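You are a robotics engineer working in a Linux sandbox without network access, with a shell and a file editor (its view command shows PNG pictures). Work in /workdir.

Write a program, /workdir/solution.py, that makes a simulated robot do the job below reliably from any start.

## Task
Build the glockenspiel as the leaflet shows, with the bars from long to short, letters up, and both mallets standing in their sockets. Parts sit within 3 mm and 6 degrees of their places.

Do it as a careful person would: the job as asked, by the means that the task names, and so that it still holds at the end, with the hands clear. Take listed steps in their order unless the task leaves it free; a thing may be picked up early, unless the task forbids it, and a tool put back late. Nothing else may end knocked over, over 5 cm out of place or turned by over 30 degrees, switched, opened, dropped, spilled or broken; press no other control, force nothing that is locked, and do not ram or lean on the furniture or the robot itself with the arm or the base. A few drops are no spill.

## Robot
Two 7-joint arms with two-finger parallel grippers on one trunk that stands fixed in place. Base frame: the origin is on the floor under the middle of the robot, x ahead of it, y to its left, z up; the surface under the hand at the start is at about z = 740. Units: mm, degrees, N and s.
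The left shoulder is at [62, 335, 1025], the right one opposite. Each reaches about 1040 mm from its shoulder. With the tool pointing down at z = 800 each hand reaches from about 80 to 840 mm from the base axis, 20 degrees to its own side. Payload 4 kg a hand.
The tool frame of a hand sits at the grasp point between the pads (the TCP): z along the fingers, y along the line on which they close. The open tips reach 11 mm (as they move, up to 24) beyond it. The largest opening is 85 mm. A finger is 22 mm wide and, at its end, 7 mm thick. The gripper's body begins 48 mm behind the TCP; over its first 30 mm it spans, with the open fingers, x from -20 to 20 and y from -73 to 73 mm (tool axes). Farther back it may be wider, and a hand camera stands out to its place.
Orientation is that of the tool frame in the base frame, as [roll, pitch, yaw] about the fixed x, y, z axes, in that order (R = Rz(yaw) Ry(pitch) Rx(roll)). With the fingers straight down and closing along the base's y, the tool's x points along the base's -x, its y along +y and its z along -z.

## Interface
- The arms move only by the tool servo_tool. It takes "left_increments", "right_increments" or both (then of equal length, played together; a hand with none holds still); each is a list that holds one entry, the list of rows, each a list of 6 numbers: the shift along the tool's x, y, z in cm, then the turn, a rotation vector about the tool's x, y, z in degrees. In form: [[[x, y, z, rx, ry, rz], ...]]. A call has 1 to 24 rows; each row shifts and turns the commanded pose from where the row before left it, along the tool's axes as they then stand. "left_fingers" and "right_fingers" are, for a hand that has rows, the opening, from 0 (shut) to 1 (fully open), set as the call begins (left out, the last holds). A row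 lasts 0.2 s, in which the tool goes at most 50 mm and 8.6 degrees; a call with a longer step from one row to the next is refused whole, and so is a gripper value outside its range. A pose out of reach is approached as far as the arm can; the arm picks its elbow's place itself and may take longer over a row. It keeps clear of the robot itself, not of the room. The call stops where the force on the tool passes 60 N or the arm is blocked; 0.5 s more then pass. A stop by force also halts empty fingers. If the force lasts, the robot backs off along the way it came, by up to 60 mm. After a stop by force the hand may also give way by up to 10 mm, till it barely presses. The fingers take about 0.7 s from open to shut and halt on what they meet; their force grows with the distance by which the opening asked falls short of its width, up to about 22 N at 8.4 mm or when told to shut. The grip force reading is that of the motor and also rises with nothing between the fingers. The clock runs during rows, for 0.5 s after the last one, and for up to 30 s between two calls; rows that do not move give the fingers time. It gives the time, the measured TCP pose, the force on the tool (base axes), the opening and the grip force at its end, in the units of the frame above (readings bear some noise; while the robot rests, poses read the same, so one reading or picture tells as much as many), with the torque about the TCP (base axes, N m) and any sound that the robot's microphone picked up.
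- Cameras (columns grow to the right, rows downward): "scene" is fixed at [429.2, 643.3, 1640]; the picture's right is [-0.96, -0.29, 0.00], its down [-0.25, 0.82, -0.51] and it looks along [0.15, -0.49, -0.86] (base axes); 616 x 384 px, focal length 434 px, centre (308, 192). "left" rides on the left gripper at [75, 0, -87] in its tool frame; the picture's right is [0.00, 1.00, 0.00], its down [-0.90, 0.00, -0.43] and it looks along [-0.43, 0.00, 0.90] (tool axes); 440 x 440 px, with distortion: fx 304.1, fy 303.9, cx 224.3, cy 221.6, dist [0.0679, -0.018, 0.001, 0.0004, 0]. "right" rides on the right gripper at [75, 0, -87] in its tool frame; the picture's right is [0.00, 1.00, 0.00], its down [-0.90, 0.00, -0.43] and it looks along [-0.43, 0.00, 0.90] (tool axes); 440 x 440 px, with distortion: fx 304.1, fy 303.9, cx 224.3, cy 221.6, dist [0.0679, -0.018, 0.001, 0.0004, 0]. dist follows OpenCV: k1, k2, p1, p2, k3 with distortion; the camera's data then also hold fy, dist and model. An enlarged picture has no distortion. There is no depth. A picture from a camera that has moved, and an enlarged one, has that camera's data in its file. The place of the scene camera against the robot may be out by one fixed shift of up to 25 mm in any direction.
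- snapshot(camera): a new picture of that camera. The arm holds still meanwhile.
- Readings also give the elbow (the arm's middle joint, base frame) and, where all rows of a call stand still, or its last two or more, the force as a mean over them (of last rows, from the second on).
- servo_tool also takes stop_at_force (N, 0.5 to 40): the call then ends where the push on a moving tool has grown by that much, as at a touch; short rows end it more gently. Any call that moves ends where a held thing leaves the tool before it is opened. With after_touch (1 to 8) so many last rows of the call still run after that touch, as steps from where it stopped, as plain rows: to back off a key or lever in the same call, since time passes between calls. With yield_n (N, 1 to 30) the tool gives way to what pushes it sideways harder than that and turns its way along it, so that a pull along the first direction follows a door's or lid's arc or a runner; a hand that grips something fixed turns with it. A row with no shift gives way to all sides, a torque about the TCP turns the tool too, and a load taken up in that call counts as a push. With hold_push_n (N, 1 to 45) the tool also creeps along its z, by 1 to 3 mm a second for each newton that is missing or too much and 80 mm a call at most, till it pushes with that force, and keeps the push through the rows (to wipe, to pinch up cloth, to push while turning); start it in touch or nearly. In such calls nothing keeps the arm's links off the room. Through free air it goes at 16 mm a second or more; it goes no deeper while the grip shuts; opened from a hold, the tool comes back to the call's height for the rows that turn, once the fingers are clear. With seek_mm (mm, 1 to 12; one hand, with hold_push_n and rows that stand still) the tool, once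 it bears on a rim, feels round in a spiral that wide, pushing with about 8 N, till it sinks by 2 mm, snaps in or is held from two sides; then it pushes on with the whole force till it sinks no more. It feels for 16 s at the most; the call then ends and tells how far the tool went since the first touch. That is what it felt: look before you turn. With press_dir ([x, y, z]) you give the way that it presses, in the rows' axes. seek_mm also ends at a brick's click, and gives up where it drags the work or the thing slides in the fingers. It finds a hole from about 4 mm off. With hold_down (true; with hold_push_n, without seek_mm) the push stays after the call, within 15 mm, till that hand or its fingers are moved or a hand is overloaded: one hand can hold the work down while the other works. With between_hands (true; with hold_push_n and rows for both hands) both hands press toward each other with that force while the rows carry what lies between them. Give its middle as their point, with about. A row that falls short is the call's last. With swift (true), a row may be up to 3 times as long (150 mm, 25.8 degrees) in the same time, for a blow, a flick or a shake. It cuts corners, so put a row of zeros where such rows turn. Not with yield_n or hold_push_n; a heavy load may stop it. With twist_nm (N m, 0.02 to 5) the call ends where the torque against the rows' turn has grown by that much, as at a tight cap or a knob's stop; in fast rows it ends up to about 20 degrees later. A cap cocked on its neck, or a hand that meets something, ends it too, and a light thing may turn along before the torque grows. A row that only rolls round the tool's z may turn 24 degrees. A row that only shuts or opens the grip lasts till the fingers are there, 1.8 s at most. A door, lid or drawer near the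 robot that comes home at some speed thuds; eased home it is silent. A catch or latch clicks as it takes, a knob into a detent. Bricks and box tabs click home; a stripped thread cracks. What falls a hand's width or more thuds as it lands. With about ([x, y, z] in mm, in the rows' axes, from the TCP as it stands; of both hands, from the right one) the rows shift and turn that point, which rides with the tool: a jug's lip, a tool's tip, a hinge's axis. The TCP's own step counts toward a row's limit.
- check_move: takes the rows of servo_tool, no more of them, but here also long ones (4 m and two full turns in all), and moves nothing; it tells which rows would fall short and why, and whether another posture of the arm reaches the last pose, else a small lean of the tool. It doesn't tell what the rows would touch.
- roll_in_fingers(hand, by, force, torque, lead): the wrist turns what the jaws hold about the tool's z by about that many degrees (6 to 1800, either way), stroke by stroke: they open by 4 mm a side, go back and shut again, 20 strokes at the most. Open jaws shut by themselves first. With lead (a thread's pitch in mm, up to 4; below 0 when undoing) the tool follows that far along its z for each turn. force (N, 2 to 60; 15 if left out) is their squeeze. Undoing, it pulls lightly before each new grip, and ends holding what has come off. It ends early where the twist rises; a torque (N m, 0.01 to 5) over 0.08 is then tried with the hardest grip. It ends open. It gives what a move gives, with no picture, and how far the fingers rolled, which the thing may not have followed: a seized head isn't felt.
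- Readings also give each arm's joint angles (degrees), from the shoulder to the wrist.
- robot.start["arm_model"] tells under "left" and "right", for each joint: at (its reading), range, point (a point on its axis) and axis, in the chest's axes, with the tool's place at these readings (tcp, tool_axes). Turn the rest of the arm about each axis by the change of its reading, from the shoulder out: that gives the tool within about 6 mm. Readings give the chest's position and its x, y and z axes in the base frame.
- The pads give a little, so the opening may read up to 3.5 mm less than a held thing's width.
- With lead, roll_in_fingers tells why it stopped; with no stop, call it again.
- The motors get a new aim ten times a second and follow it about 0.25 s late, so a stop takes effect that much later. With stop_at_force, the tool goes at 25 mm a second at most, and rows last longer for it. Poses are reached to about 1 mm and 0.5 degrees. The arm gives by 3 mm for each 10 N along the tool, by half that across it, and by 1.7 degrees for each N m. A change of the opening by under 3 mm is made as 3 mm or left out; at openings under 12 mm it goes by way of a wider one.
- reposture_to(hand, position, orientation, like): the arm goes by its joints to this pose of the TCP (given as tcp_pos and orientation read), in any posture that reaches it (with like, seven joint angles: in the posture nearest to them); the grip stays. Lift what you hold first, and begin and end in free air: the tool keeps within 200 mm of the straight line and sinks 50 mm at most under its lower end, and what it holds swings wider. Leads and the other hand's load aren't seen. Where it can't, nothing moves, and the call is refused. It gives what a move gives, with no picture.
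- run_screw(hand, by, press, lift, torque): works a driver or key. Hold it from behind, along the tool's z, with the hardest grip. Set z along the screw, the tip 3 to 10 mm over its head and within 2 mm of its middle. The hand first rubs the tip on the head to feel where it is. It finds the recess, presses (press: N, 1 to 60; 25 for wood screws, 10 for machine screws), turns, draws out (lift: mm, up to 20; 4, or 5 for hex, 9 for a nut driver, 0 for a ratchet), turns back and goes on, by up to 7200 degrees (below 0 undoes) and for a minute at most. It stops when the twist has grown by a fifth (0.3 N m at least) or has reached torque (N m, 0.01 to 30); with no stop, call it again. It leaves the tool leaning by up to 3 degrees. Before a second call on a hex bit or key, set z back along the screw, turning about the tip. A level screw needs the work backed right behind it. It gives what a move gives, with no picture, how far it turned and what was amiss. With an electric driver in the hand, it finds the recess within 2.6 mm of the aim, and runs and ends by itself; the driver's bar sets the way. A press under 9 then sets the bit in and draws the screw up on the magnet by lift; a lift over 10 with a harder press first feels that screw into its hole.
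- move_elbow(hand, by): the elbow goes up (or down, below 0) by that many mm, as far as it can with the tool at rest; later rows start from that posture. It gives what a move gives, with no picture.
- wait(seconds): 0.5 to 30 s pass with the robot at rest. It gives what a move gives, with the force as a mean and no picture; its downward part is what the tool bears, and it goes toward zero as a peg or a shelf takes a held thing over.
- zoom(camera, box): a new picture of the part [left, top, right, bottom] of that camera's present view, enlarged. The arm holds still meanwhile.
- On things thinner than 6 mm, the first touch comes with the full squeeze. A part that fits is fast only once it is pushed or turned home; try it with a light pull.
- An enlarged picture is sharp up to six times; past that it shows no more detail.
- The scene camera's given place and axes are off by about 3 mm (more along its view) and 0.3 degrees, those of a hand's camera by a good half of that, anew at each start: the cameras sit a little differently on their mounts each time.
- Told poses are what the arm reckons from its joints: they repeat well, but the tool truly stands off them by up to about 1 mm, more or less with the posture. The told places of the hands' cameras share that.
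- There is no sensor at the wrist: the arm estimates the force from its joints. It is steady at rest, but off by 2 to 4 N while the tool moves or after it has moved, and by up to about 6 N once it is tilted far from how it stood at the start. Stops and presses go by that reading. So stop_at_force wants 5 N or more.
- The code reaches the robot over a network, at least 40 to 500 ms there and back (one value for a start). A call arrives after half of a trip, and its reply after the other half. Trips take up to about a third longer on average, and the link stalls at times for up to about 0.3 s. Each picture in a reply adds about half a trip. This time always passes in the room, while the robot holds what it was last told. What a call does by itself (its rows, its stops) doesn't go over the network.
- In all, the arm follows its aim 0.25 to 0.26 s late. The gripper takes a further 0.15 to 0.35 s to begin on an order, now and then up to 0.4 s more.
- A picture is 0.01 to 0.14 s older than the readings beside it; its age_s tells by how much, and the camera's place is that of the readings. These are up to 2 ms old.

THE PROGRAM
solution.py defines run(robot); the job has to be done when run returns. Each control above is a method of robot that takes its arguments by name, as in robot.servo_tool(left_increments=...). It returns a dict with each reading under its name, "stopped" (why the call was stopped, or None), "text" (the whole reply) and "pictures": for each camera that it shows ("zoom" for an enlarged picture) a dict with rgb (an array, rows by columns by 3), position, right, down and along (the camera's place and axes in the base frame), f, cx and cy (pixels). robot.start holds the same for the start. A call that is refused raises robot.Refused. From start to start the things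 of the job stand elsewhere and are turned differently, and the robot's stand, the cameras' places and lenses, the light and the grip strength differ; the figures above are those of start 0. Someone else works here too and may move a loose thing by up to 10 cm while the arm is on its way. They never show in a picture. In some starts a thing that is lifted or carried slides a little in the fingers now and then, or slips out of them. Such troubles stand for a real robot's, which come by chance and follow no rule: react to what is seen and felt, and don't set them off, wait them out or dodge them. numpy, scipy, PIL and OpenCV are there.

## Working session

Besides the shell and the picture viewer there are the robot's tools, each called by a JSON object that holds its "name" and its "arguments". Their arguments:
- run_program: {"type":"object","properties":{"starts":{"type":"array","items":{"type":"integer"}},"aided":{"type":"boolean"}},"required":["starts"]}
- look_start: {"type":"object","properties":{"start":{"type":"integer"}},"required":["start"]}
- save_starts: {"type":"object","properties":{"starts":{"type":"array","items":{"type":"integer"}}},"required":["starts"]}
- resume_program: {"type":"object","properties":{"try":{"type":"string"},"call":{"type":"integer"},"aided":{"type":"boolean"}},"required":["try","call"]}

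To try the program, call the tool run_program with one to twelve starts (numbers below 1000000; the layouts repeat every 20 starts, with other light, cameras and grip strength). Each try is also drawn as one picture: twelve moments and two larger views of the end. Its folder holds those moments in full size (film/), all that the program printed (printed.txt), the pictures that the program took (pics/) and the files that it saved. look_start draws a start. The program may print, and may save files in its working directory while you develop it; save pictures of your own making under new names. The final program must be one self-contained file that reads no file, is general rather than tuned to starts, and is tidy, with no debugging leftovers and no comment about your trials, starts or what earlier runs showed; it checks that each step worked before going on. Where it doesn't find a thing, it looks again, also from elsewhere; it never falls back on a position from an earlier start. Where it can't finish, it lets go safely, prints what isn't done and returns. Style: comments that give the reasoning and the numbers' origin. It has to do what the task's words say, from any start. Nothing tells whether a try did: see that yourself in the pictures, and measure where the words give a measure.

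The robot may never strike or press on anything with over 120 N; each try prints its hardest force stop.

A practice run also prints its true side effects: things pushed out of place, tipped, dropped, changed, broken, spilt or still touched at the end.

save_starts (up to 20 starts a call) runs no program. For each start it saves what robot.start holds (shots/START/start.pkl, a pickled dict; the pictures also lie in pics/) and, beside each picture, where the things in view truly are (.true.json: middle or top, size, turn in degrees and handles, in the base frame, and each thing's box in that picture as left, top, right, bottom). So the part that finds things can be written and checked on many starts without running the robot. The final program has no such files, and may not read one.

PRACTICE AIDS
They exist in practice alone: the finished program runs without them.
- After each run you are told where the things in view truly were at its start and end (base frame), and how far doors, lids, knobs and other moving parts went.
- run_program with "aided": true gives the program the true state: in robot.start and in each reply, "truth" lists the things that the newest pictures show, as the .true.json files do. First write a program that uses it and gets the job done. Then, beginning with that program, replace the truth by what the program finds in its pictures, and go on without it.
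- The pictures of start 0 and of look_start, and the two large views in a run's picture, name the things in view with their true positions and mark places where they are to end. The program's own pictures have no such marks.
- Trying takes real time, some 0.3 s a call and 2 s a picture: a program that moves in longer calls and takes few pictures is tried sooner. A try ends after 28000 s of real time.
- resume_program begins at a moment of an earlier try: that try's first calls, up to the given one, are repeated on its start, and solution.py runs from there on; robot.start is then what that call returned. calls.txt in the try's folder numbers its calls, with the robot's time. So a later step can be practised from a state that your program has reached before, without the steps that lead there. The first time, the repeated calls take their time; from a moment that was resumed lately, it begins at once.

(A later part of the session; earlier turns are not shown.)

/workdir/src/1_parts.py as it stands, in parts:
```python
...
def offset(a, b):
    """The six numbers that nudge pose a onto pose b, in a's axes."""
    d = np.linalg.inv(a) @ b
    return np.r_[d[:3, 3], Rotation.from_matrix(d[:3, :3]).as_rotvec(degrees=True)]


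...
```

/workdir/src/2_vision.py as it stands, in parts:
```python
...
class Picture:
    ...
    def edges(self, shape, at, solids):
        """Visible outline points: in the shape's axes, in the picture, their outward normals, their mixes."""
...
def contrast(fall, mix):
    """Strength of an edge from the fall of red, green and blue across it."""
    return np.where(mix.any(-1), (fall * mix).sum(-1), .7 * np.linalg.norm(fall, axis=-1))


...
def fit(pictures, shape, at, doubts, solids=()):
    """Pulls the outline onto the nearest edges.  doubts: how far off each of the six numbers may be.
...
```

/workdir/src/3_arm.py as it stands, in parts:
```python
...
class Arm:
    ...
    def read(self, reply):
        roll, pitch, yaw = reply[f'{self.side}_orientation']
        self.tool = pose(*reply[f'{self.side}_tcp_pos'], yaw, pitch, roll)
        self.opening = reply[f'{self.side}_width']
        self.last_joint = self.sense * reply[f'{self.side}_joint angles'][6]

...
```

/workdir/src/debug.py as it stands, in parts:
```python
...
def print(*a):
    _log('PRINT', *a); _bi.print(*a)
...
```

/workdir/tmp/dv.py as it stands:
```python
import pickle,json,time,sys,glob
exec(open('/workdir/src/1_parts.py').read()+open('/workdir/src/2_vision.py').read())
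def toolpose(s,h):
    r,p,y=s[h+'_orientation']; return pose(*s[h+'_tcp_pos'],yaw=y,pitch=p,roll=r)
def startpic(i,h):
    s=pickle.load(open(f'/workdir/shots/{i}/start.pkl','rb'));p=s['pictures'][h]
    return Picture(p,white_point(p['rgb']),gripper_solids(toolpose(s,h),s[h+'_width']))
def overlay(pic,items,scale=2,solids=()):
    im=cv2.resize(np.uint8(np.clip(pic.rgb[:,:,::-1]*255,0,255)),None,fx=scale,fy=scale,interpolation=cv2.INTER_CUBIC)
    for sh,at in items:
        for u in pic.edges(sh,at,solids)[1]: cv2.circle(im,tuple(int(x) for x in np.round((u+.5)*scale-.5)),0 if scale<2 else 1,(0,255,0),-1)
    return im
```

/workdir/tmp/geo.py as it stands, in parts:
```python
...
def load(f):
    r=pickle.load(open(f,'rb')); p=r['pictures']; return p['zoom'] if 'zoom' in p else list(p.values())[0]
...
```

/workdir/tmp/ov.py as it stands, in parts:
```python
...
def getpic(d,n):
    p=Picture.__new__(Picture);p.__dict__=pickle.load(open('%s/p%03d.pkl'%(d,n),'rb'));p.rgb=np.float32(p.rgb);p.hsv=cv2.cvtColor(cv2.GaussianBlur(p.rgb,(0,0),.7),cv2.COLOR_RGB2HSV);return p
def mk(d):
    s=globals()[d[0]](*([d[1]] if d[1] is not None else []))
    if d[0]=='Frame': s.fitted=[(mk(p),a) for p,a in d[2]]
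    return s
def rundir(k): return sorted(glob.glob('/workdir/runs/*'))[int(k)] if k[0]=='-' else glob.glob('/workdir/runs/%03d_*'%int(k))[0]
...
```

{"name": "run_program", "arguments": {"starts": [12]}}

```text
start 12: the program ran to its end; ended at 202 s after 122 calls; force stops 0; side effects: none; picture: runs/009_start12/film.png
truly, at the start (base frame, mm): glockenspiel frame middle [501.0, -58.0, 763.0], turned -2.0 degrees; pin rail middle [516.0, -313.0, 768.0], turned 3.0 degrees; pin rail middle [519.0, -363.0, 768.0], turned 3.0 degrees; long red chime bar middle [570.0, 260.0, 756.0], turned -93.0 degrees; long orange chime bar middle [406.0, 268.0, 756.0], turned -93.0 degrees; long yellow chime bar middle [431.0, -265.0, 756.0], turned -87.0 degrees; long green chime bar middle [401.0, 169.0, 756.0], turned -93.0 degrees; teal chime bar middle [575.0, 360.0, 756.0], turned -93.0 degrees; blue chime bar middle [411.0, 368.0, 756.0], turned -93.0 degrees; purple chime bar middle [565.0, 160.0, 756.0], turned -93.0 degrees; short red chime bar middle [404.0, 219.0, 756.0], turned -93.0 degrees; short orange chime bar middle [573.0, 310.0, 756.0], turned -93.0 degrees; short yellow chime bar middle [409.0, 318.0, 756.0], turned -93.0 degrees; short green chime bar middle [568.0, 210.0, 756.0], turned -93.0 degrees; wooden mallet middle [519.0, -415.0, 757.0], turned -87.0 degrees; wooden mallet middle [522.0, -460.0, 757.0], turned -87.0 degrees
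truly, at the end (base frame, mm): glockenspiel frame middle [501.0, -58.0, 763.0], turned -2.0 degrees; pin rail middle [499.0, -109.0, 784.0], turned 2.0 degrees; pin rail middle [501.0, -51.0, 784.0], turned -5.0 degrees; long red chime bar middle [377.0, -77.0, 786.0], turned -2.0 degrees; long orange chime bar middle [403.0, -78.0, 786.0], turned -2.0 degrees; long yellow chime bar middle [431.0, -265.0, 756.0], turned -87.0 degrees; long green chime bar middle [401.0, 169.0, 756.0], turned -93.0 degrees; teal chime bar middle [575.0, 360.0, 756.0], turned -93.0 degrees; blue chime bar middle [412.0, 368.0, 756.0], turned -93.0 degrees; purple chime bar middle [565.0, 160.0, 756.0], turned -93.0 degrees; short red chime bar middle [404.0, 219.0, 756.0], turned -93.0 degrees; short orange chime bar middle [573.0, 310.0, 756.0], turned -93.0 degrees; short yellow chime bar middle [409.0, 318.0, 756.0], turned -93.0 degrees; short green chime bar middle [568.0, 210.0, 756.0], turned -93.0 degrees; wooden mallet middle [519.0, -415.0, 757.0], turned -87.0 degrees; wooden mallet middle [522.0, -460.0, 757.0], turned -87.0 degrees
, in build
    self.put_on(Bar(index), Bar(index).seat)
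    ~~~~~~~~~~~^^^^^^^^^^^^^^^^^^^^^^^^^^^^^
  File "solution.py", line 1029, in g
    _log('>>', name, *[getattr(x, 'name', getattr(x, 'side', '')) for x in a]); r = f(self, *a, **k)
                                                                                    ~^^^^^^^^^^^^^^^
  File "solution.py", line 966, in put_on
    raise RuntimeError(f'the {part.name} does not sit right')
RuntimeError: the 125 mm orange bar does not sit right
```

```bash
cd /workdir; grep -v -e locate -e '>> see_load' runs/009_start12/log.txt | sed 's/ q \[.*\]//' | sed -n '24,175p' | cut -c1-170
```

```text
   33 servo 13 move r 4 [501.8 -51.2 824.4|-179.9 0.5 -4.9] lag [0.07 -0.06 -0.73 0.15 0.27 -0.08] w 14.0 F [0.6, 0.3, -0.6]  
   34 servo 14 creep r 1 [501.9 -51.0 821.2|179.8 1.0 -4.9] lag [0.16 -0.27 -0.54 -0.15 -0.23 -0.08] w 14.0 F [0.3, 0.5, -0.6]  
   35 servo 15 creep r 1 [501.5 -51.4 819.0|179.9 0.9 -4.9] lag [-0.17 0.05 -0.33 -0.05 -0.13 -0.13] w 14.0 F [1.6, 0.6, 0.4]  
   36 servo 16 creep r 1 [501.7 -51.1 817.8|179.8 0.9 -4.9] lag [-0.15 -0.16 -0.63 -0.15 -0.13 -0.18] w 14.0 F [1.3, 1.3, 0.4]  
   40 servo 17 feel r 16 [501.7 -51.3 798.8|179.9 0.8 -5.0] lag [-0.13 0.04 -0.13 -0.05 -0.03 -0.08] w 14.0 F [1.0, 0.4, 1.5]  
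   40 look 4 right [501.7 -51.3 798.8|179.9 0.8 -5.0] 14.0
   40   fit 4 see_load pin rail q=0.93 [500.9 -51.0 772.6|-0.0 0.1 -5.0] moved [0.05 0.08 0.34 0.02 0.02 0.07]
   40    held [-0.5 -0.2 26.2|-179.9 0.7 -0.0] mount [-0.00 -0.69 -1.19]
   40 << insert True
   42 servo 19 grip r 1 [501.8 -51.3 798.3|179.9 0.8 -5.0] lag [-0.02 0.03 0.37 -0.05 -0.03 -0.08] w 24.1 F [1.8, 1.4, 0.9]  
   43 servo 20 move r 1 [501.9 -51.0 818.5|179.9 0.8 -4.9] lag [0.05 -0.28 0.17 -0.05 -0.03 -0.18] w 24.1 F [1.7, 0.6, -2.1]  
   43 >> seated right pin rail 
   44 servo 21 move r 3 [550.4 -84.8 908.6|179.9 0.9 -4.9] lag [-0.32 0.44 0.04 -0.04 -0.13 -0.15] w 59.9 F [0.6, -0.6, -1.3]  
   44 look 5 right [550.4 -84.8 908.6|179.9 0.9 -4.9] 59.9
   44   fit 5 see_frame frame q=0.79 [500.0 -79.2 739.8|0.0 -0.0 -1.8] moved [-0.55 -0.61 -1.33 0.00 -0.00 0.02]
   44   fit 5 seated pin rail q=0.88 [500.8 -49.9 769.8|1.1 0.1 -5.0] moved [-0.15 0.36 -0.55 1.07 0.09 -0.00]
   44 << seated True
   44 >> put_on pin rail 
   44 >> survey  
   48 servo 23 move r 7 [449.2 -0.1 1045.5|180.0 0.0 30.1] lag [-0.27 -0.31 0.12 0.00 -0.00 -0.10] w 84.8 F [-0.1, 0.0, -0.7]  
   48 look 6 right [449.2 -0.1 1045.5|180.0 0.0 30.1] 84.8
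   48 >> survey  
   52 servo 25 move r 12 [619.9 -74.6 1035.5|-179.8 -14.9 89.8] lag [-0.28 -0.10 0.20 0.15 -0.10 0.19] w 84.8 F [-0.2, 0.5, -0.9]  
   52 look 7 right [619.9 -74.6 1035.5|-179.8 -14.9 89.8] 84.8
   52 >> survey  
   56 servo 27 move r 9 [329.6 -0.1 1045.6|179.9 -0.1 59.8] lag [0.19 -0.30 0.02 -0.10 0.10 0.20] w 84.8 F [1.3, 2.6, -1.5]  
   56 look 8 right [329.6 -0.1 1045.6|179.9 -0.1 59.8] 84.8
   56 >> survey  
   60 servo 29 move r 10 [449.8 -301.2 1044.7|179.9 0.1 90.0] lag [-0.72 -0.20 0.92 -0.10 -0.10 -0.00] w 84.8 F [-1.5, 0.9, -0.8]  
   60 look 9 right [449.8 -301.2 1044.7|179.9 0.1 90.0] 84.8
   60 >> plan pin rail   
   60    plan 0.0 right [0.0 0.0 26.1|180.0 0.0 0.0]
   60 >> pick right pin rail  
   66 servo 31 move r 13 [545.1 -311.4 929.9|179.8 0.0 3.5] lag [0.54 -0.50 0.03 -0.20 0.00 -0.10] w 28.3 F [0.8, 1.2, 0.1]  
   66 look 10 right [545.1 -311.4 929.9|179.8 0.0 3.5] 28.3
   66   fit 10 pick pin rail q=0.91 [515.4 -312.3 754.1|0.0 0.0 3.4] moved [-0.48 -0.10 0.23 0.00 0.00 0.02]
   68 servo 33 move r 3 [515.7 -311.4 811.7|180.0 -0.2 3.5] lag [0.38 -0.84 0.35 0.00 0.20 -0.08] w 28.3 F [1.4, 0.3, 1.1]  
   70 servo 34 feel r 6 [515.4 -311.7 787.7|180.0 -0.1 3.5] lag [0.06 -0.56 0.35 0.00 0.10 -0.08] w 28.3 F [0.9, 0.8, -0.5]  
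   71 servo 35 feel r 6 [515.7 -312.0 779.9|180.0 -0.1 3.5] lag [0.34 -0.24 0.15 0.00 0.10 -0.08] w 28.3 F [0.8, 0.8, -0.2]  
   73 servo 36 grip r 1 [515.9 -312.0 780.2|180.0 -0.2 3.5] lag [0.54 -0.23 -0.15 0.00 0.20 -0.08] w 14.0 F [0.9, 0.9, -0.1]  
   74 servo 37 move r 3 [515.3 -311.9 855.8|180.0 -0.2 3.6] lag [-0.05 -0.36 -0.80 0.00 0.20 -0.18] w 14.0 F [1.0, 1.5, -1.5]  
   74 look 11 right [515.3 -311.9 855.8|180.0 -0.2 3.6] 14.0
   74   fit 11 see_load pin rail q=0.91 [514.3 -312.0 830.0|0.0 -0.7 3.5] moved [0.82 0.01 0.39 0.01 -0.68 -0.10]
   74    held [-1.0 -0.0 25.8|-180.0 0.5 0.1] mount [-0.00 -0.69 -1.07]
   74 >> insert right pin rail 
   78 servo 39 move r 10 [551.1 -77.3 906.3|179.9 0.4 1.8] lag [-0.11 -0.61 -0.17 -0.09 0.08 -0.23] w 14.0 F [-1.0, 0.7, -0.1]  
   78 look 12 right [551.1 -77.3 906.3|179.9 0.4 1.8] 14.0
   78   fit 12 see_load pin rail q=0.91 [550.2 -77.8 880.8|-0.1 -0.1 1.7] moved [0.26 0.14 0.32 0.01 0.01 0.05]
   78    held [-0.8 0.4 25.5|-180.0 0.5 0.1] mount [-0.00 -0.68 -1.07]
   78   fit 12 see_frame frame q=0.73 [499.7 -80.0 741.1|0.0 -0.0 -1.8] moved [-0.21 -0.78 1.27 0.00 -0.00 0.48]
   80 servo 41 move r 4 [499.3 -108.5 822.2|179.9 0.5 1.2] lag [-0.53 -0.02 0.38 -0.07 -0.03 0.30] w 14.0 F [0.1, 0.8, 0.1]  
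   81 servo 42 creep r 1 [500.2 -108.0 819.5|179.9 0.5 1.2] lag [0.38 -0.49 0.07 -0.07 -0.03 0.30] w 14.0 F [-0.5, -0.2, -0.1]  
   82 servo 43 creep r 1 [500.0 -108.3 818.4|179.9 0.5 1.7] lag [0.39 -0.47 -0.83 -0.07 -0.03 -0.02] w 14.0 F [-1.3, -0.6, -0.2]  
   83 servo 44 creep r 1 [499.0 -108.7 816.5|179.9 0.5 1.7] lag [-0.53 -0.20 -0.42 -0.07 -0.03 -0.14] w 14.0 F [-0.8, 0.3, -0.1]  
   84 servo 45 creep r 1 [500.5 -107.8 816.7|179.9 0.5 1.2] lag [0.48 -0.94 -0.63 -0.07 -0.03 0.24] w 14.0 F [-0.2, 0.1, -1.0]  
   85 servo 46 creep r 1 [499.7 -109.3 816.2|179.8 0.6 1.7] lag [0.05 0.15 -0.12 -0.17 -0.13 -0.07] w 14.0 F [-0.3, 1.7, -2.9]  
   86 servo 47 creep r 1 [499.7 -109.1 816.4|179.8 0.5 1.7] lag [-0.07 0.47 -0.32 -0.17 -0.03 -0.19] w 14.0 F [0.0, 1.7, -2.2]  
   87 servo 48 creep r 1 [499.8 -107.7 815.8|179.8 0.6 1.2] lag [-0.03 -0.52 0.28 -0.17 -0.13 0.19] w 14.0 F [0.5, 0.8, -2.4]  
   89 servo 49 feel r 16 [500.2 -107.9 812.7|179.8 0.2 1.1] lag [0.20 -0.74 -15.13 -0.17 0.27 0.47] w 14.0 F [-0.2, 0.5, -1.4] stopped in row 6 (right hand): the force on
   89 look 13 right [500.2 -107.9 812.7|179.8 0.2 1.1] 14.0
   89   fit 13 see_load pin rail q=0.91 [498.9 -108.2 787.1|-0.2 -0.3 1.1] moved [0.17 0.29 -0.11 0.02 -0.06 0.01]
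   89    held [-1.2 0.1 25.6|-180.0 0.5 0.0] mount [-0.00 -0.68 -1.07]
   90 servo 51 move r 1 [500.2 -108.7 842.6|180.0 0.5 1.4] lag [-0.02 0.80 0.10 0.03 -0.03 0.02] w 14.0 F [0.9, -0.1, -3.2]  
   90 << insert False
   90 >> insert right pin rail 
   92 servo 52 move r 5 [551.4 -78.9 907.3|180.0 0.5 1.4] lag [0.26 0.16 -0.12 0.05 0.03 0.09] w 14.0 F [0.4, 0.9, -1.6]  
   92 look 14 right [551.4 -78.9 907.3|180.0 0.5 1.4] 14.0
   92   fit 14 see_load pin rail q=0.93 [550.2 -78.9 881.7|0.1 -0.2 1.4] moved [0.22 0.20 -0.02 0.01 -0.17 0.06]
   92    held [-1.0 -0.1 25.6|-179.9 0.7 -0.0] mount [-0.00 -0.68 -1.07]
   92   fit 14 see_frame frame q=0.72 [499.8 -79.7 741.1|0.0 -0.0 -1.8] moved [0.07 -0.83 0.02 0.00 -0.00 0.51]
   94 servo 54 move r 4 [500.2 -109.2 821.8|179.9 0.7 1.4] lag [-0.01 0.54 0.92 -0.04 0.01 0.05] w 14.0 F [1.3, 0.3, 0.4]  
   95 servo 55 creep r 1 [500.5 -108.9 820.1|179.9 0.7 1.4] lag [0.29 0.25 -0.38 -0.04 0.01 0.05] w 14.0 F [1.4, -0.7, 0.2]  
   96 servo 56 creep r 1 [499.8 -108.0 818.0|179.9 0.7 1.5] lag [-0.21 -0.52 -0.28 -0.04 0.01 -0.02] w 14.0 F [1.3, -0.9, -0.4]  
   97 servo 57 creep r 1 [500.3 -109.2 816.1|179.9 0.7 1.4] lag [0.03 0.30 0.12 -0.04 0.01 0.04] w 14.0 F [0.1, -0.1, -1.3]  
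   98 servo 58 creep r 1 [500.3 -109.1 816.0|179.9 0.7 1.4] lag [0.08 0.54 0.22 -0.04 0.01 0.07] w 14.0 F [0.4, -0.1, -0.9]  
   99 servo 59 creep r 1 [499.9 -108.1 815.8|179.9 0.7 1.5] lag [-0.23 -0.20 0.43 -0.04 0.01 0.00] w 14.0 F [0.1, 0.0, -0.4]  
  100 servo 60 creep r 1 [499.9 -108.2 815.7|179.9 0.7 1.4] lag [-0.41 -0.43 0.53 -0.04 0.01 0.07] w 14.0 F [0.1, 0.0, -0.4]  
  100 servo 61 creep r 1 [500.7 -109.1 816.8|179.9 0.7 1.4] lag [0.18 0.22 -0.58 -0.04 0.01 0.10] w 14.0 F [0.8, 0.1, -0.6]  
  104 servo 62 feel r 16 [500.2 -109.5 797.4|179.9 0.6 1.5] lag [-0.02 0.89 0.32 -0.04 0.11 0.03] w 14.0 F [-0.1, 0.5, -1.3]  
  104 look 15 right [500.2 -109.5 797.4|179.9 0.6 1.5] 14.0
  104   fit 15 see_load pin rail q=0.92 [499.2 -109.3 771.7|-0.0 -0.1 1.5] moved [-0.32 0.19 -0.08 0.02 0.01 -0.03]
  104    held [-0.7 -0.2 25.7|-179.9 0.7 0.0] mount [-0.00 -0.68 -1.07]
  104 << insert True
  106 servo 64 grip r 1 [500.3 -109.5 797.6|179.9 0.6 1.4] lag [0.07 0.89 0.12 -0.04 0.11 0.13] w 24.1 F [0.2, 0.3, -0.9]  
  107 servo 65 move r 1 [500.3 -109.6 817.6|179.9 0.6 1.5] lag [0.07 0.99 0.12 -0.04 0.11 0.03] w 24.1 F [0.2, -0.2, -2.0]  
  107 >> seated right pin rail 
  109 servo 66 move r 3 [551.1 -79.1 906.7|179.8 0.7 1.5] lag [-0.01 0.68 1.00 -0.13 -0.01 0.02] w 59.9 F [0.3, 0.9, -1.6]  
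  109 look 16 right [551.1 -79.1 906.7|179.8 0.7 1.5] 59.9
  109   fit 16 see_frame frame q=0.64 [499.9 -79.6 739.9|0.0 -0.0 -1.7] moved [-1.08 0.07 -1.17 0.00 -0.00 0.03]
  109   fit 16 seated pin rail q=0.86 [498.9 -109.0 770.1|-0.5 -0.0 1.5] moved [-0.07 -0.41 -0.38 -0.50 -0.04 0.00]
  109 << seated True
  109 >> put_on 130 mm red bar 
  109 >> survey  
  112 servo 68 move r 7 [450.1 0.0 1045.4|-179.9 0.2 30.0] lag [0.56 0.05 0.22 0.10 -0.20 0.00] w 84.8 F [0.6, -0.2, -0.2]  
  112 look 17 right [450.1 0.0 1045.4|-179.9 0.2 30.0] 84.8
  112 >> survey  
  116 servo 70 move r 12 [620.6 -75.2 1035.3|-179.8 -14.9 90.0] lag [-0.91 0.60 0.24 0.20 -0.10 0.00] w 84.8 F [-0.8, 2.2, -0.5]  
  116 look 18 right [620.6 -75.2 1035.3|-179.8 -14.9 90.0] 84.8
  116 >> survey  
  120 servo 72 move r 9 [329.9 -1.0 1045.9|180.0 0.1 59.9] lag [-0.44 0.41 -0.28 0.00 -0.10 0.10] w 84.8 F [-0.7, 1.4, 0.4]  
  120 look 19 right [329.9 -1.0 1045.9|180.0 0.1 59.9] 84.8
  120 >> survey  
  124 servo 74 move r 10 [450.2 -301.0 1045.0|-179.9 0.0 89.8] lag [-0.52 0.20 0.62 0.10 0.00 0.20] w 84.8 F [-0.3, 1.9, 0.2]  
  124 look 20 right [450.2 -301.0 1045.0|-179.9 0.0 89.8] 84.8
  124 >> survey  
  128 servo 76 move r 14 [619.4 -299.5 1044.7|-179.8 0.1 -0.1] lag [-0.12 -0.50 0.92 0.20 -0.10 0.10] w 84.8 F [-1.6, 1.2, -0.6]  
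  128 look 21 right [619.4 -299.5 1044.7|-179.8 0.1 -0.1] 84.8
  128 >> survey  
  133 servo 78 move r 14 [330.3 -301.0 1044.9|179.9 0.1 89.8] lag [-0.52 0.30 0.72 -0.10 -0.10 0.20] w 84.8 F [0.8, 2.4, 0.3]  
  133 look 22 right [330.3 -301.0 1044.9|179.9 0.1 89.8] 84.8
  133 >> survey  
  138 servo 80 move r 15 [412.4 235.7 1035.4|-179.8 -15.0 59.9] lag [-0.19 -0.41 0.33 0.17 0.00 0.10] w 84.8 F [0.1, 1.7, 0.3]  
  138 look 23 right [412.4 235.7 1035.4|-179.8 -15.0 59.9] 84.8
  138 >> plan 130 mm red bar   
  138    plan 1.3455437533178762 left [0.0 0.0 21.1|180.0 0.0 0.0]
  138 >> pick left 130 mm red bar  
  143 servo 82 move r 19 [400.3 -520.4 999.9|179.9 -0.1 59.2] lag [-0.19 0.46 0.10 -0.10 0.10 -0.23] w 84.8 F [0.4, 0.1, -0.4]  
  148 servo 83 move l 14 [569.1 260.0 840.1|-179.9 0.0 -2.8] lag [-0.51 0.33 0.68 0.10 -0.00 -0.10] w 33.6 F [-0.8, 0.3, 0.5]  
  148 look 24 left [569.1 260.0 840.1|-179.9 0.0 -2.8] 33.6
  148   fit 24 pick 130 mm red bar q=0.93 [570.4 259.3 755.4|0.0 -0.0 -3.0] moved [-0.13 -0.01 0.62 0.00 -0.00 -0.10]
  149 servo 85 move l 1 [570.8 259.7 806.9|-179.9 0.0 -2.8] lag [0.33 -0.47 0.15 0.10 -0.00 -0.19] w 33.6 F [-0.4, 0.2, -0.1]  
  151 servo 86 feel l 6 [569.6 259.3 782.3|-179.9 0.0 -2.8] lag [-0.84 -0.00 0.75 0.10 -0.00 -0.19] w 33.6 F [-1.2, 0.5, -0.9]  
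  153 servo 87 feel l 6 [569.9 259.2 774.9|-179.9 0.0 -2.8] lag [-0.54 0.08 0.15 0.10 -0.00 -0.19] w 33.6 F [-1.1, 0.9, -0.3]  
  154 servo 88 grip l 1 [569.9 259.2 775.1|-179.9 0.0 -2.8] lag [-0.54 0.08 -0.05 0.10 -0.00 -0.19] w 19.9 F [-1.1, 1.2, -0.1]  
  156 servo 89 move l 3 [570.4 259.6 855.1|-179.9 0.1 -2.8] lag [-0.06 -0.35 -0.10 0.10 -0.10 -0.19] w 19.9 F [0.0, 0.3, -0.8]  
  156 look 25 left [570.4 259.6 855.1|-179.9 0.1 -2.8] 19.9
  156   fit 25 see_load 130 mm red bar q=0.75 [570.7 258.6 833.5|0.1 0.3 -2.9] moved [-0.20 -0.31 -0.50 -0.00 0.22 -0.13]
  156    held [0.3 1.0 21.6|180.0 -0.2 0.1] mount [0.00 0.00 1.35]
  156 >> insert left 130 mm red bar 
  160 servo 91 move l 15 [375.8 -106.9 844.0|-180.0 -0.3 88.1] lag [-0.57 -0.77 -0.06 -0.00 0.08 0.30] w 19.9 F [0.0, 1.1, 0.2]  
  160 look 26 left [375.8 -106.9 844.0|-180.0 -0.3 88.1] 19.9
  160   fit 26 see_load 130 mm red bar q=0.75 [375.7 -106.2 822.3|0.0 -0.2 87.9] moved [-0.51 0.12 -0.07 0.00 -0.10 -0.10]
  160    held [0.6 -0.1 21.7|-180.0 -0.1 0.2] mount [0.00 -0.98 1.35]
  160   fit 26 see_frame frame q=0.81 [499.8 -80.4 739.2|0.0 -0.0 -1.8] moved [-0.01 0.02 -0.72 0.00 0.00 -0.10]
  160   fit 26 exact_goal pin rail q=0.90 [500.9 -51.5 769.7|0.0 -0.0 -5.0] moved [0.09 -0.01 -0.00 0.00 -0.00 0.01]
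  160   fit 26 exact_goal pin rail q=0.88 [498.9 -109.4 769.7|0.0 -0.0 1.4] moved [-0.01 -0.02 -0.01 0.00 -0.00 0.00]
  162 servo 93 move l 2 [377.8 -76.7 829.6|180.0 -0.3 88.6] lag [0.44 0.24 -0.21 0.00 0.18 -0.28] w 19.9 F [-1.1, 0.6, -0.1]  
  163 servo 94 creep l 1 [377.4 -76.5 826.1|180.0 -0.3 88.5] lag [0.63 -0.16 0.29 0.00 0.18 -0.18] w 19.9 F [-0.7, 0.6, 0.8]  
  164 servo 95 creep l 1 [377.3 -76.6 824.0|180.0 -0.3 88.0] lag [0.94 -0.36 0.39 0.00 0.18 0.21] w 19.9 F [-0.6, 0.7, 0.2]  
  165 servo 96 creep l 1 [377.7 -77.4 822.6|179.9 -0.2 88.6] lag [0.51 -0.09 0.29 -0.10 0.08 -0.19] w 19.9 F [-0.7, 0.6, 1.0]  
  168 servo 97 feel l 15 [377.8 -77.4 806.4|180.0 -0.2 88.5] lag [0.51 0.01 -0.61 0.00 0.08 -0.09] w 19.9 F [0.1, 1.1, 0.6]  
  168 look 27 left [377.8 -77.4 806.4|180.0 -0.2 88.5] 19.9
  168   fit 27 see_load 130 mm red bar q=0.86 [377.4 -77.1 785.0|0.0 -0.4 88.4] moved [0.31 -0.38 0.26 0.00 -0.36 0.14]
  168    held [0.2 -0.4 21.4|-180.0 0.2 0.1] mount [0.00 -0.98 1.35]
  168 << insert True
  170 servo 99 grip l 1 [377.9 -77.5 806.9|179.9 -0.2 88.5] lag [0.42 0.11 -1.11 -0.10 0.08 -0.09] w 30.0 F [0.1, 1.1, 1.4]  
  171 servo 100 move l 1 [378.1 -77.8 826.1|179.9 -0.2 88.6] lag [0.12 0.32 -0.31 -0.10 0.08 -0.19] w 30.0 F [0.5, 0.4, 0.9]  
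  171 >> seated left 130 mm red bar 
  173 servo 101 move l 1 [376.8 -107.3 844.3|179.9 -0.1 88.3] lag [0.57 -0.25 -0.45 -0.08 -0.03 0.15] w 59.9 F [-2.4, -0.1, -0.8]  
  173 look 28 left [376.8 -107.3 844.3|179.9 -0.1 88.3] 59.9
  173   fit 28 see_frame frame q=0.74 [500.0 -80.2 739.0|0.0 -0.0 -1.5] moved [0.16 0.17 -0.21 0.00 0.00 0.29]
  173   fit 28 seated 130 mm red bar q=0.95 [377.6 -77.2 783.4|-0.1 -0.1 88.5] moved [-0.29 -0.09 0.01 -0.15 -0.11 0.08]
```

View /workdir/runs/009_start12/film.png

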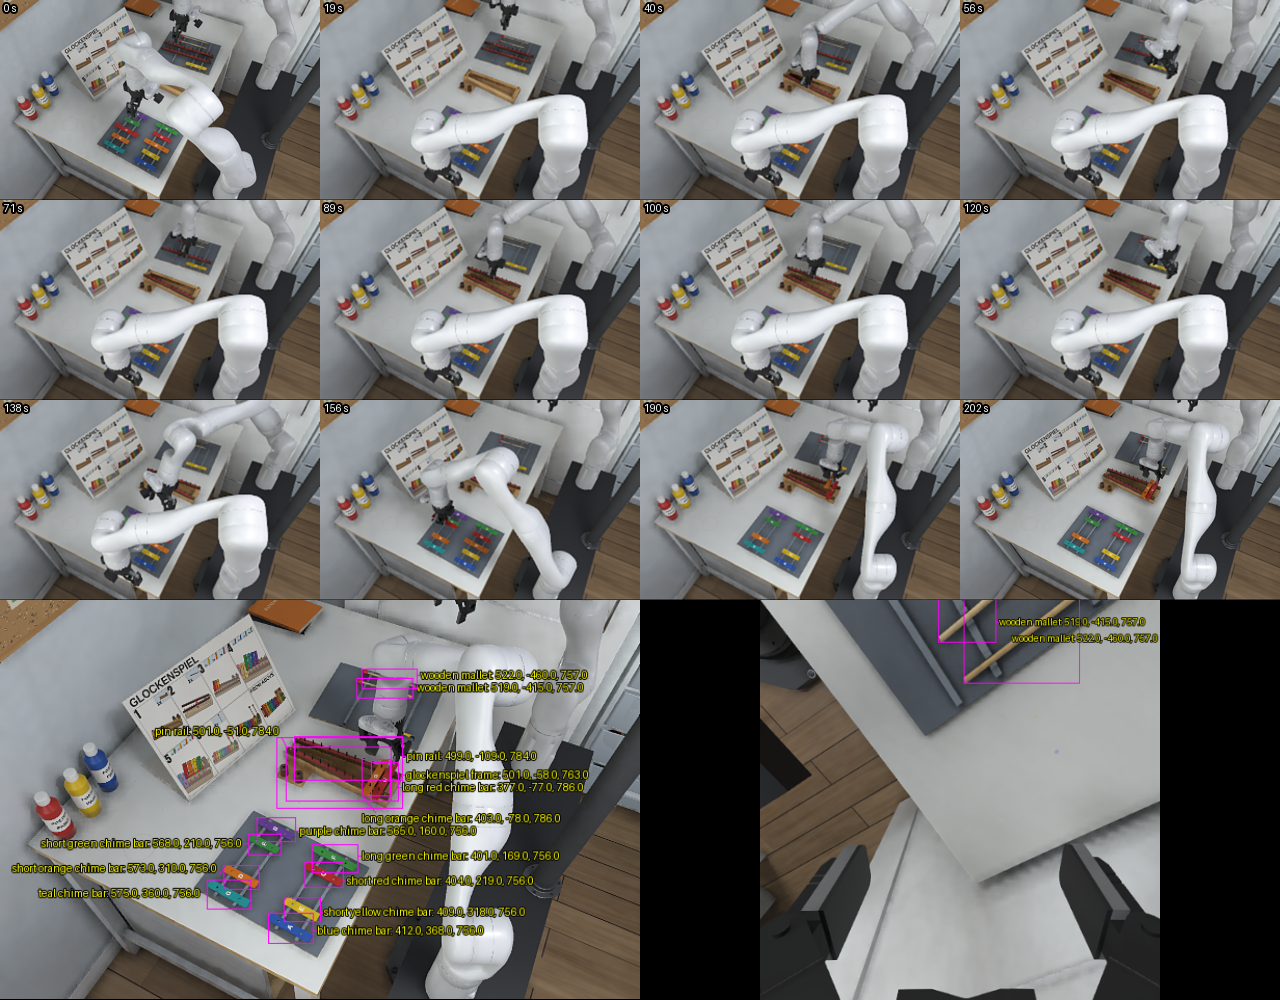

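```bash
cd /workdir; grep -v -e locate -e '>> see_load' runs/009_start12/log.txt | sed 's/ q \[.*\]//' | sed -n '176,215p' | cut -c1-170; cat tmp/ov.py; python3 tmp/ov.py 9 1.5 3 12 14 16 26 30 31 33
```

```text
  173 << seated True
  173 >> put_on 125 mm orange bar 
  173 >> plan 125 mm orange bar   
  173    plan 1.316814728247964 left [0.0 0.0 21.1|180.0 0.0 0.0]
  173 >> pick left 125 mm orange bar  
  178 servo 103 move l 14 [405.8 268.9 841.9|179.7 0.1 -2.7] lag [-0.11 -0.37 -0.38 -0.30 -0.10 -0.19] w 33.9 F [-1.1, -1.8, 1.0]  
  178 look 29 left [405.8 268.9 841.9|179.7 0.1 -2.7] 33.9
  178   fit 29 pick 125 mm orange bar q=0.98 [406.7 268.9 754.1|0.0 -0.0 -3.0] moved [-0.18 0.41 -1.38 -0.00 -0.00 -0.10]
  179 servo 105 move l 1 [407.1 269.0 806.7|179.8 0.0 -3.2] lag [0.35 -0.14 0.35 -0.20 -0.00 0.21] w 33.9 F [-1.3, -0.9, 1.9]  
  181 servo 106 feel l 6 [406.5 269.1 783.0|179.8 0.0 -3.2] lag [-0.25 -0.20 0.05 -0.20 -0.00 0.21] w 33.9 F [-1.0, -1.0, -0.4]  
  183 servo 107 feel l 6 [406.7 269.0 775.7|179.8 0.0 -3.2] lag [-0.04 -0.11 -0.65 -0.20 -0.00 0.21] w 33.9 F [-1.1, -0.8, 0.0]  
  184 servo 108 grip l 1 [406.7 269.1 774.7|180.0 0.1 -3.1] lag [-0.05 -0.21 0.35 0.00 -0.10 0.11] w 19.9 F [0.2, -0.3, 0.0]  
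  186 servo 109 move l 3 [407.0 269.0 855.8|180.0 0.1 -3.1] lag [0.25 -0.13 -0.80 0.00 -0.10 0.11] w 19.9 F [-1.1, -1.2, 0.0]  
  186 look 30 left [407.0 269.0 855.8|180.0 0.1 -3.1] 19.9
  186   fit 30 see_load 125 mm orange bar q=0.87 [407.0 269.1 834.0|0.0 0.3 -3.1] moved [-0.77 0.05 -1.10 0.00 0.35 0.01]
  186    held [0.0 -0.1 21.8|-180.0 -0.2 -0.0] mount [0.00 -0.98 1.44]
  186 >> insert left 125 mm orange bar 
  190 servo 111 move l 14 [401.1 -108.2 842.6|-179.9 -0.4 88.5] lag [-0.46 -0.12 0.62 0.10 0.15 -0.06] w 19.9 F [-2.2, -0.6, -2.2]  
  190 look 31 left [401.1 -108.2 842.6|-179.9 -0.4 88.5] 19.9
  190   fit 31 see_load 125 mm orange bar q=0.68 [401.0 -108.0 821.0|0.1 -0.5 88.4] moved [0.05 0.04 0.21 -0.00 -0.39 -0.13]
  190   fit 31 see_load 125 mm orange bar q=0.68 [401.0 -107.9 821.0|0.1 -0.5 88.4] moved [0.05 0.04 0.23 -0.00 -0.40 -0.12]
  190    held [0.1 -0.0 21.6|-180.0 0.1 0.1] mount [0.00 -0.93 1.44]
  190   fit 31 see_frame frame q=0.71 [500.1 -80.6 739.1|0.0 -0.0 -1.7] moved [0.08 -0.30 0.03 0.00 0.00 -0.12]
  190   fit 31 exact_goal pin rail q=0.91 [501.2 -51.6 769.5|0.0 -0.0 -4.9] moved [0.25 -0.03 -0.01 0.00 -0.00 -0.02]
  190   fit 31 exact_goal pin rail q=0.87 [499.2 -109.6 769.5|0.0 -0.0 1.5] moved [-0.00 -0.04 -0.01 0.00 -0.00 -0.01]
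  192 servo 113 move l 2 [402.5 -78.0 829.5|179.8 0.0 88.4] lag [-0.22 0.23 -0.39 -0.20 0.15 -0.16] w 19.9 F [-1.5, -0.4, 0.3]  
  193 servo 114 creep l 1 [402.2 -77.8 825.7|179.9 0.0 88.4] lag [-0.02 -0.08 0.41 -0.10 0.15 -0.16] w 19.9 F [-1.2, -0.1, 0.0]  
  194 servo 115 creep l 1 [402.4 -77.8 823.2|179.9 0.0 88.4] lag [0.00 0.10 0.91 -0.10 0.15 -0.26] w 19.9 F [-1.1, -0.3, 0.1]  
  195 servo 116 creep l 1 [402.4 -77.7 821.9|179.9 0.0 87.9] lag [0.12 0.19 0.71 -0.10 0.15 0.14] w 19.9 F [-1.3, -0.4, -0.2]  
  197 servo 117 feel l 9 [402.2 -77.8 812.0|179.9 0.0 87.9] lag [0.01 -0.00 0.17 -0.10 0.15 0.14] w 19.9 F [-1.8, -0.7, 0.9]  
  197 look 32 left [402.2 -77.8 812.0|179.9 0.0 87.9] 19.9
  197   fit 32 see_load 125 mm orange bar q=0.88 [402.2 -77.7 790.6|-0.1 -0.4 88.0] moved [-0.03 -0.05 0.15 0.00 -0.23 0.16]
  197    held [0.1 0.0 21.4|-180.0 0.4 -0.1] mount [0.00 -0.93 1.44]
  197 << insert True
  199 servo 119 grip l 1 [402.5 -78.0 811.5|179.9 0.0 87.9] lag [-0.17 0.30 0.67 -0.10 0.15 0.14] w 30.0 F [-0.8, -0.8, 1.7]  
  200 servo 120 move l 1 [401.8 -78.0 831.1|179.9 0.0 87.9] lag [-0.20 -0.40 1.07 -0.10 0.15 0.14] w 30.0 F [-0.5, 0.3, 0.6]  
  200 >> seated left 125 mm orange bar 
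  202 servo 121 move l 1 [401.3 -107.7 849.6|179.9 0.0 87.9] lag [0.14 0.21 0.36 -0.08 0.12 0.12] w 59.9 F [-3.1, -0.6, 1.0]  
  202 look 33 left [401.3 -107.7 849.6|179.9 0.0 87.9] 59.9
  202   fit 33 see_frame frame q=0.54 [499.8 -80.5 739.2|0.0 -0.0 -1.5] moved [-0.30 0.01 0.17 0.00 0.00 0.14]
# ov.py rundir scale cols n n n : overlay the fits of those looks
exec(open('/workdir/tmp/dv.py').read())
def getpic(d,n):
    p=Picture.__new__(Picture);p.__dict__=pickle.load(open('%s/p%03d.pkl'%(d,n),'rb'));p.rgb=np.float32(p.rgb);p.hsv=cv2.cvtColor(cv2.GaussianBlur(p.rgb,(0,0),.7),cv2.COLOR_RGB2HSV);return p
def mk(d):
    s=globals()[d[0]](*([d[1]] if d[1] is not None else []))
    if d[0]=='Frame': s.fitted=[(mk(p),a) for p,a in d[2]]
    return s
def rundir(k): return sorted(glob.glob('/workdir/runs/*'))[int(k)] if k[0]=='-' else glob.glob('/workdir/runs/%03d_*'%int(k))[0]
if __name__=='__main__' and sys.argv[0].endswith('ov.py'):
    d=rundir(sys.argv[1]);sc=float(sys.argv[2]);cols=int(sys.argv[3]);F=pickle.load(open(d+'/fits.pkl','rb'));ims=[]
    for n in map(int,sys.argv[4:]):
        p=getpic(d,n);im=overlay(p,[],sc);best={}
        for f in F:
            if f[0]==n and f[1]!='exact_goal' and (f[1]!='locate' or f[5]>.5): best[(f[1],f[2][0],f[2][1],tuple(np.round(f[4][:2,3]/30)) if f[1]=='locate' else 0)]=f
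        for f in best.values():
            for u in p.edges(mk(f[2]),f[4],f[6])[1]: cv2.circle(im,tuple(int(x) for x in np.round((u+.5)*sc-.5)),0 if sc<1.9 else 1,(0,255,0) if f[1]!='see_load' else (255,0,255),-1)
        cv2.putText(im,str(n),(3,20),0,.7,(0,255,255),2);ims.append(im)
    while len(ims)%cols: ims.append(im*0)
    cv2.imwrite('/workdir/tmp/a.png',np.vstack([np.hstack(ims[k:k+cols]) for k in range(0,len(ims),cols)]))
```

View /workdir/tmp/a.png

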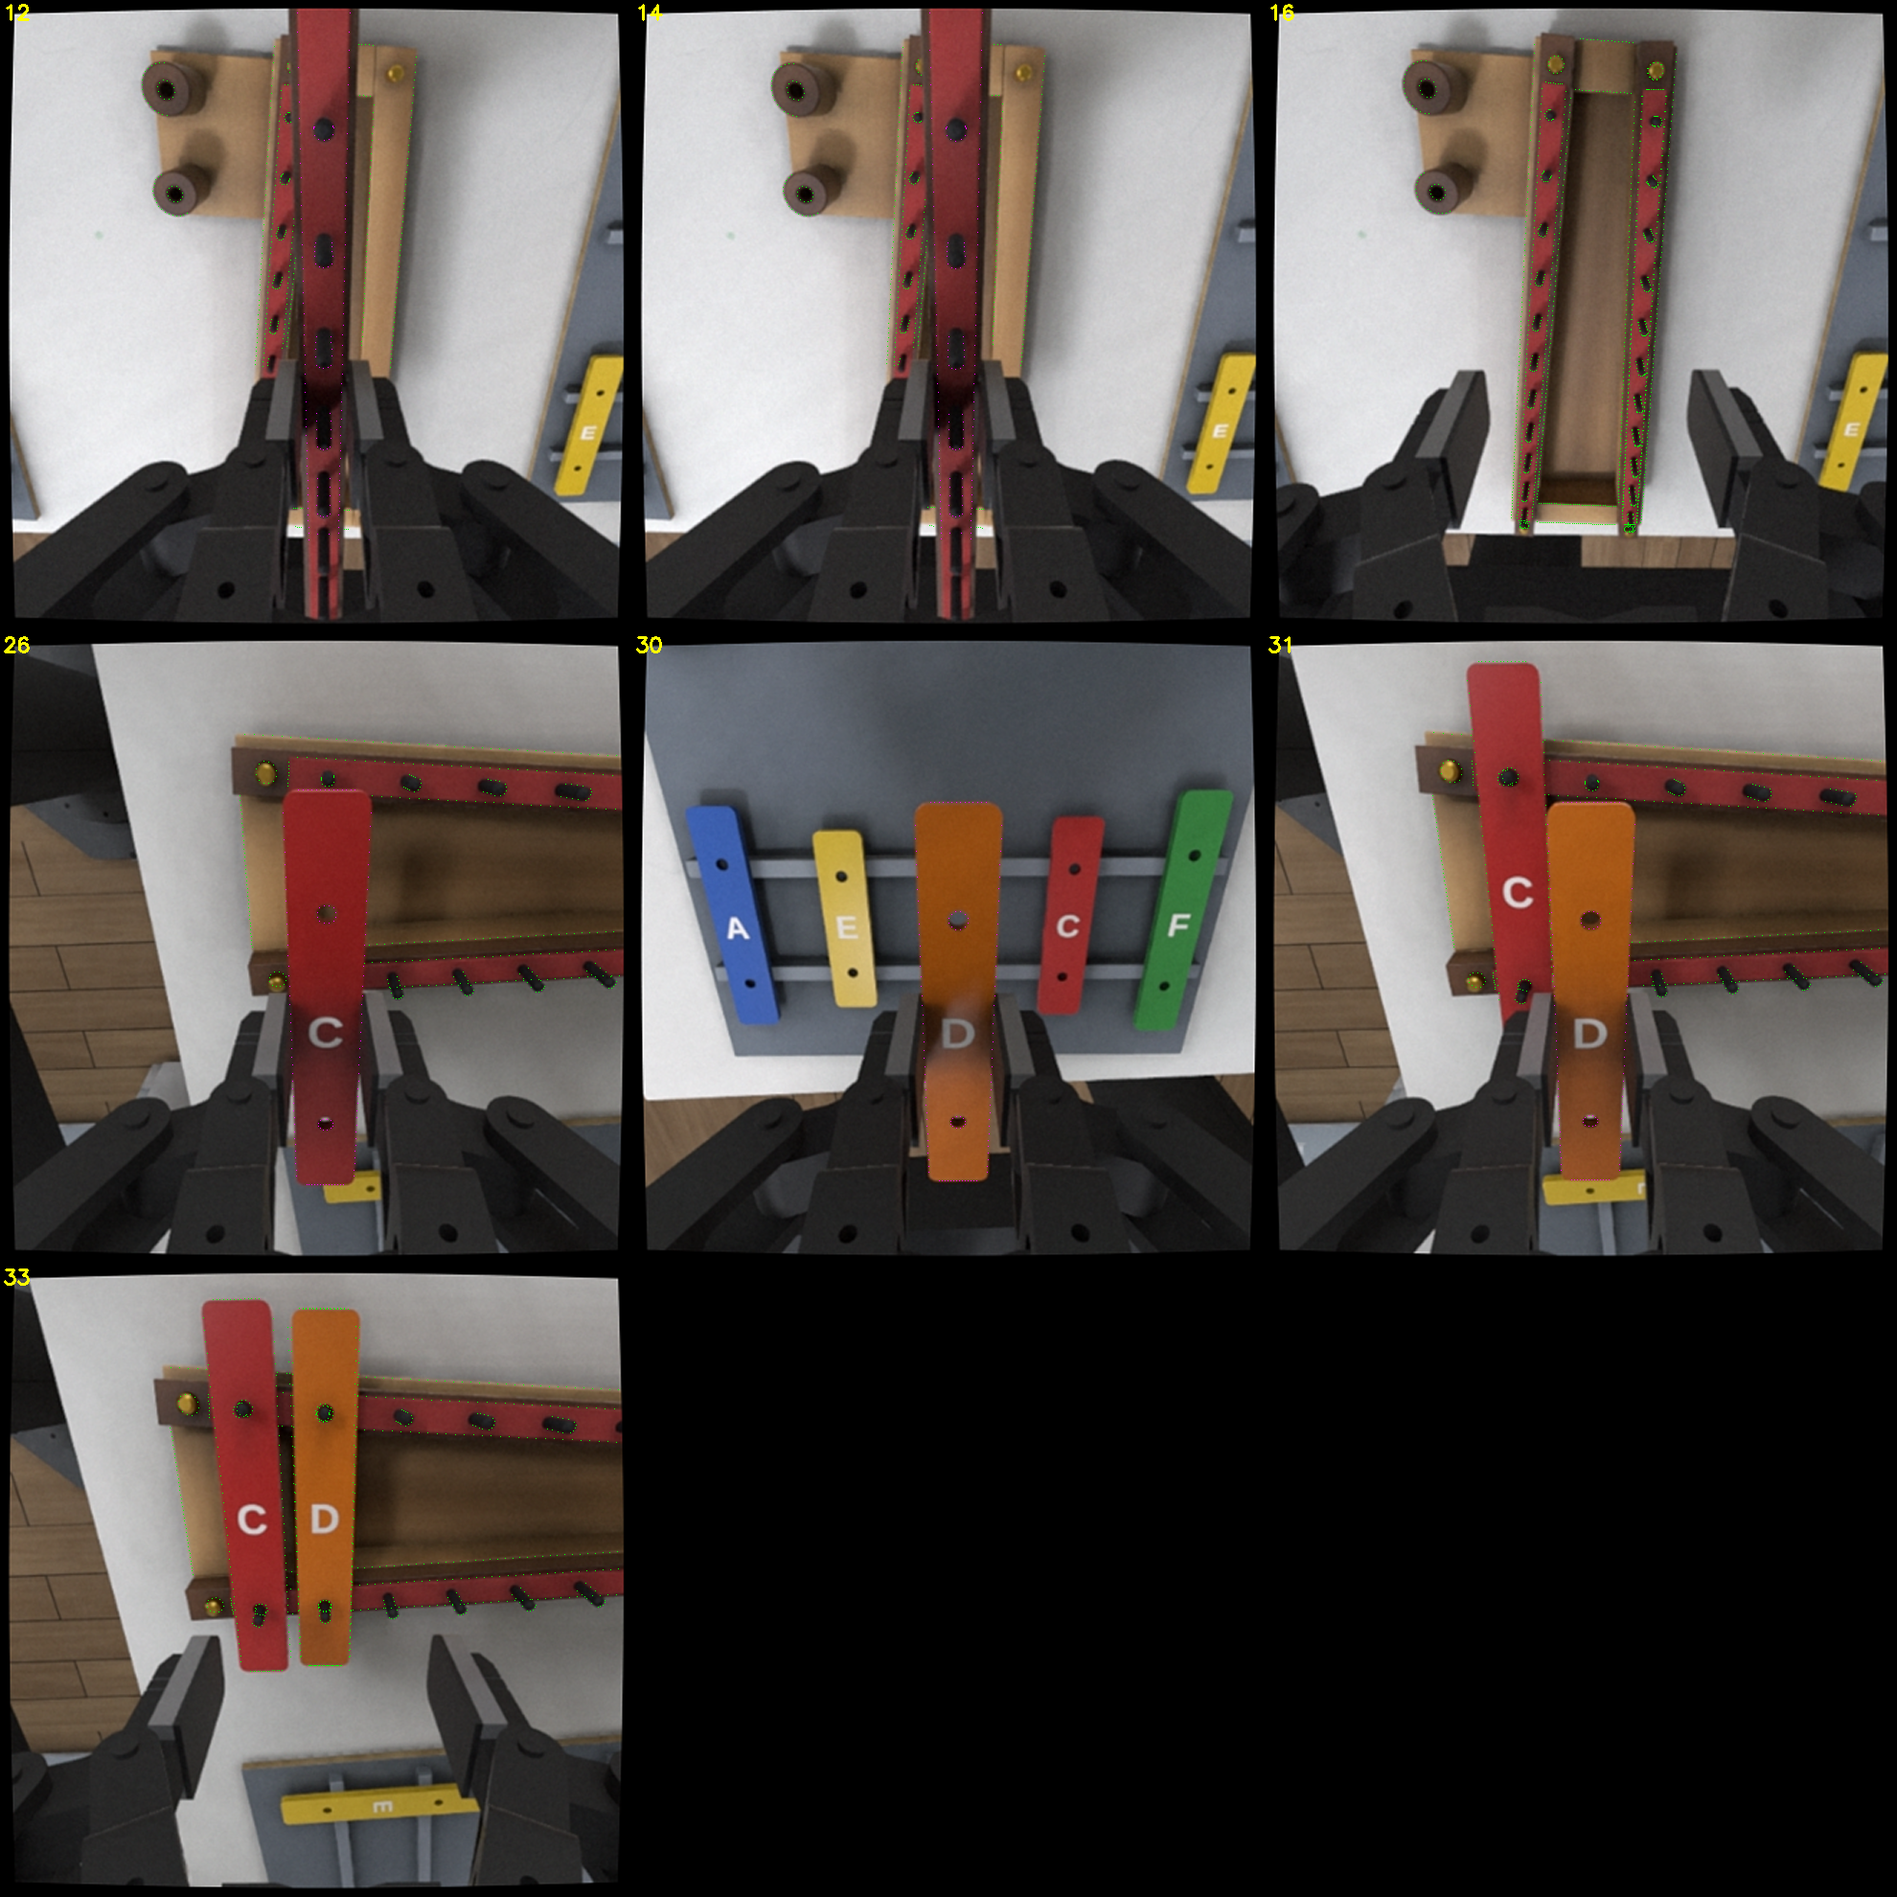

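```bash
cd /workdir; cat > tmp/gb.py <<'E'
# gb.py run scale cols n.. : refit with current code, colour good/bad points
import sys
exec(open('/workdir/tmp/ov.py').read().split("if __name__")[0])
def goodbad(p,shape,at,solids):
    pts,uv,normal,mix=p.edges(shape,at,solids)
    ticks=np.arange(-3,3.01,.25)
    prof=cv2.remap(cv2.GaussianBlur(p.rgb,(0,0),.6),np.float32(uv[:,None]+normal[:,None]*ticks[:,None]),None,cv2.INTER_CUBIC)
    st,ticks=contrast(prof[:,:-8]-prof[:,8:],mix[:,None]),ticks[4:-4]
    return uv,st.max(1)>.025,np.abs(ticks[st.argmax(1)])<.9
d=rundir(sys.argv[1]);sc=float(sys.argv[2]);cols=int(sys.argv[3]);F=pickle.load(open(d+'/fits.pkl','rb'));ims=[]
for arg in sys.argv[4:]:
    n,who=(arg.split(':')+['see_frame'])[:2];n=int(n)
    p=getpic(d,n);im=overlay(p,[],sc)
    fs=[f for f in F if f[0]==n and f[1]==who]
    if fs:
        f=max(fs,key=lambda f:f[5]);sh=mk(f[2]);at,q=_fit0([p],sh,f[3],f[7],f[6]) if '_fit0' in globals() else fit([p],sh,f[3],f[7],f[6])
        print(n,who,'old %.2f new %.2f'%(f[5],q),np.round(offset(f[4],at),2))
        for u,a,b in zip(*goodbad(p,sh,at,f[6])): cv2.circle(im,tuple(int(x) for x in np.round((u+.5)*sc-.5)),1,(0,255,0) if a and b else (255,128,0) if a else (255,0,255),-1)
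    cv2.putText(im,str(n),(3,20),0,.7,(0,255,255),2);ims.append(im)
while len(ims)%cols: ims.append(im*0)
cv2.imwrite('/workdir/tmp/a.png',np.vstack([np.hstack(ims[k:k+cols]) for k in range(0,len(ims),cols)]))
E
cat tmp/dv.py; python3 tmp/gb.py 9 2 2 3 16 31:see_load 33
```

```text
import pickle,json,time,sys,glob
exec(open('/workdir/src/1_parts.py').read()+open('/workdir/src/2_vision.py').read())
def toolpose(s,h):
    r,p,y=s[h+'_orientation']; return pose(*s[h+'_tcp_pos'],yaw=y,pitch=p,roll=r)
def startpic(i,h):
    s=pickle.load(open(f'/workdir/shots/{i}/start.pkl','rb'));p=s['pictures'][h]
    return Picture(p,white_point(p['rgb']),gripper_solids(toolpose(s,h),s[h+'_width']))
def overlay(pic,items,scale=2,solids=()):
    im=cv2.resize(np.uint8(np.clip(pic.rgb[:,:,::-1]*255,0,255)),None,fx=scale,fy=scale,interpolation=cv2.INTER_CUBIC)
    for sh,at in items:
        for u in pic.edges(sh,at,solids)[1]: cv2.circle(im,tuple(int(x) for x in np.round((u+.5)*scale-.5)),0 if scale<2 else 1,(0,255,0),-1)
    return im
3 see_frame old 0.67 new 0.67 [ 0.02 -0.01 -0.02  0.   -0.    0.  ]
16 see_frame old 0.64 new 0.64 [0. 0. 0. 0. 0. 0.]
31 see_load old 0.68 new 0.68 [-0.   -0.   -0.01  0.    0.    0.  ]
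33 see_frame old 0.54 new 0.54 [-0.  0. -0. -0. -0.  0.]
```

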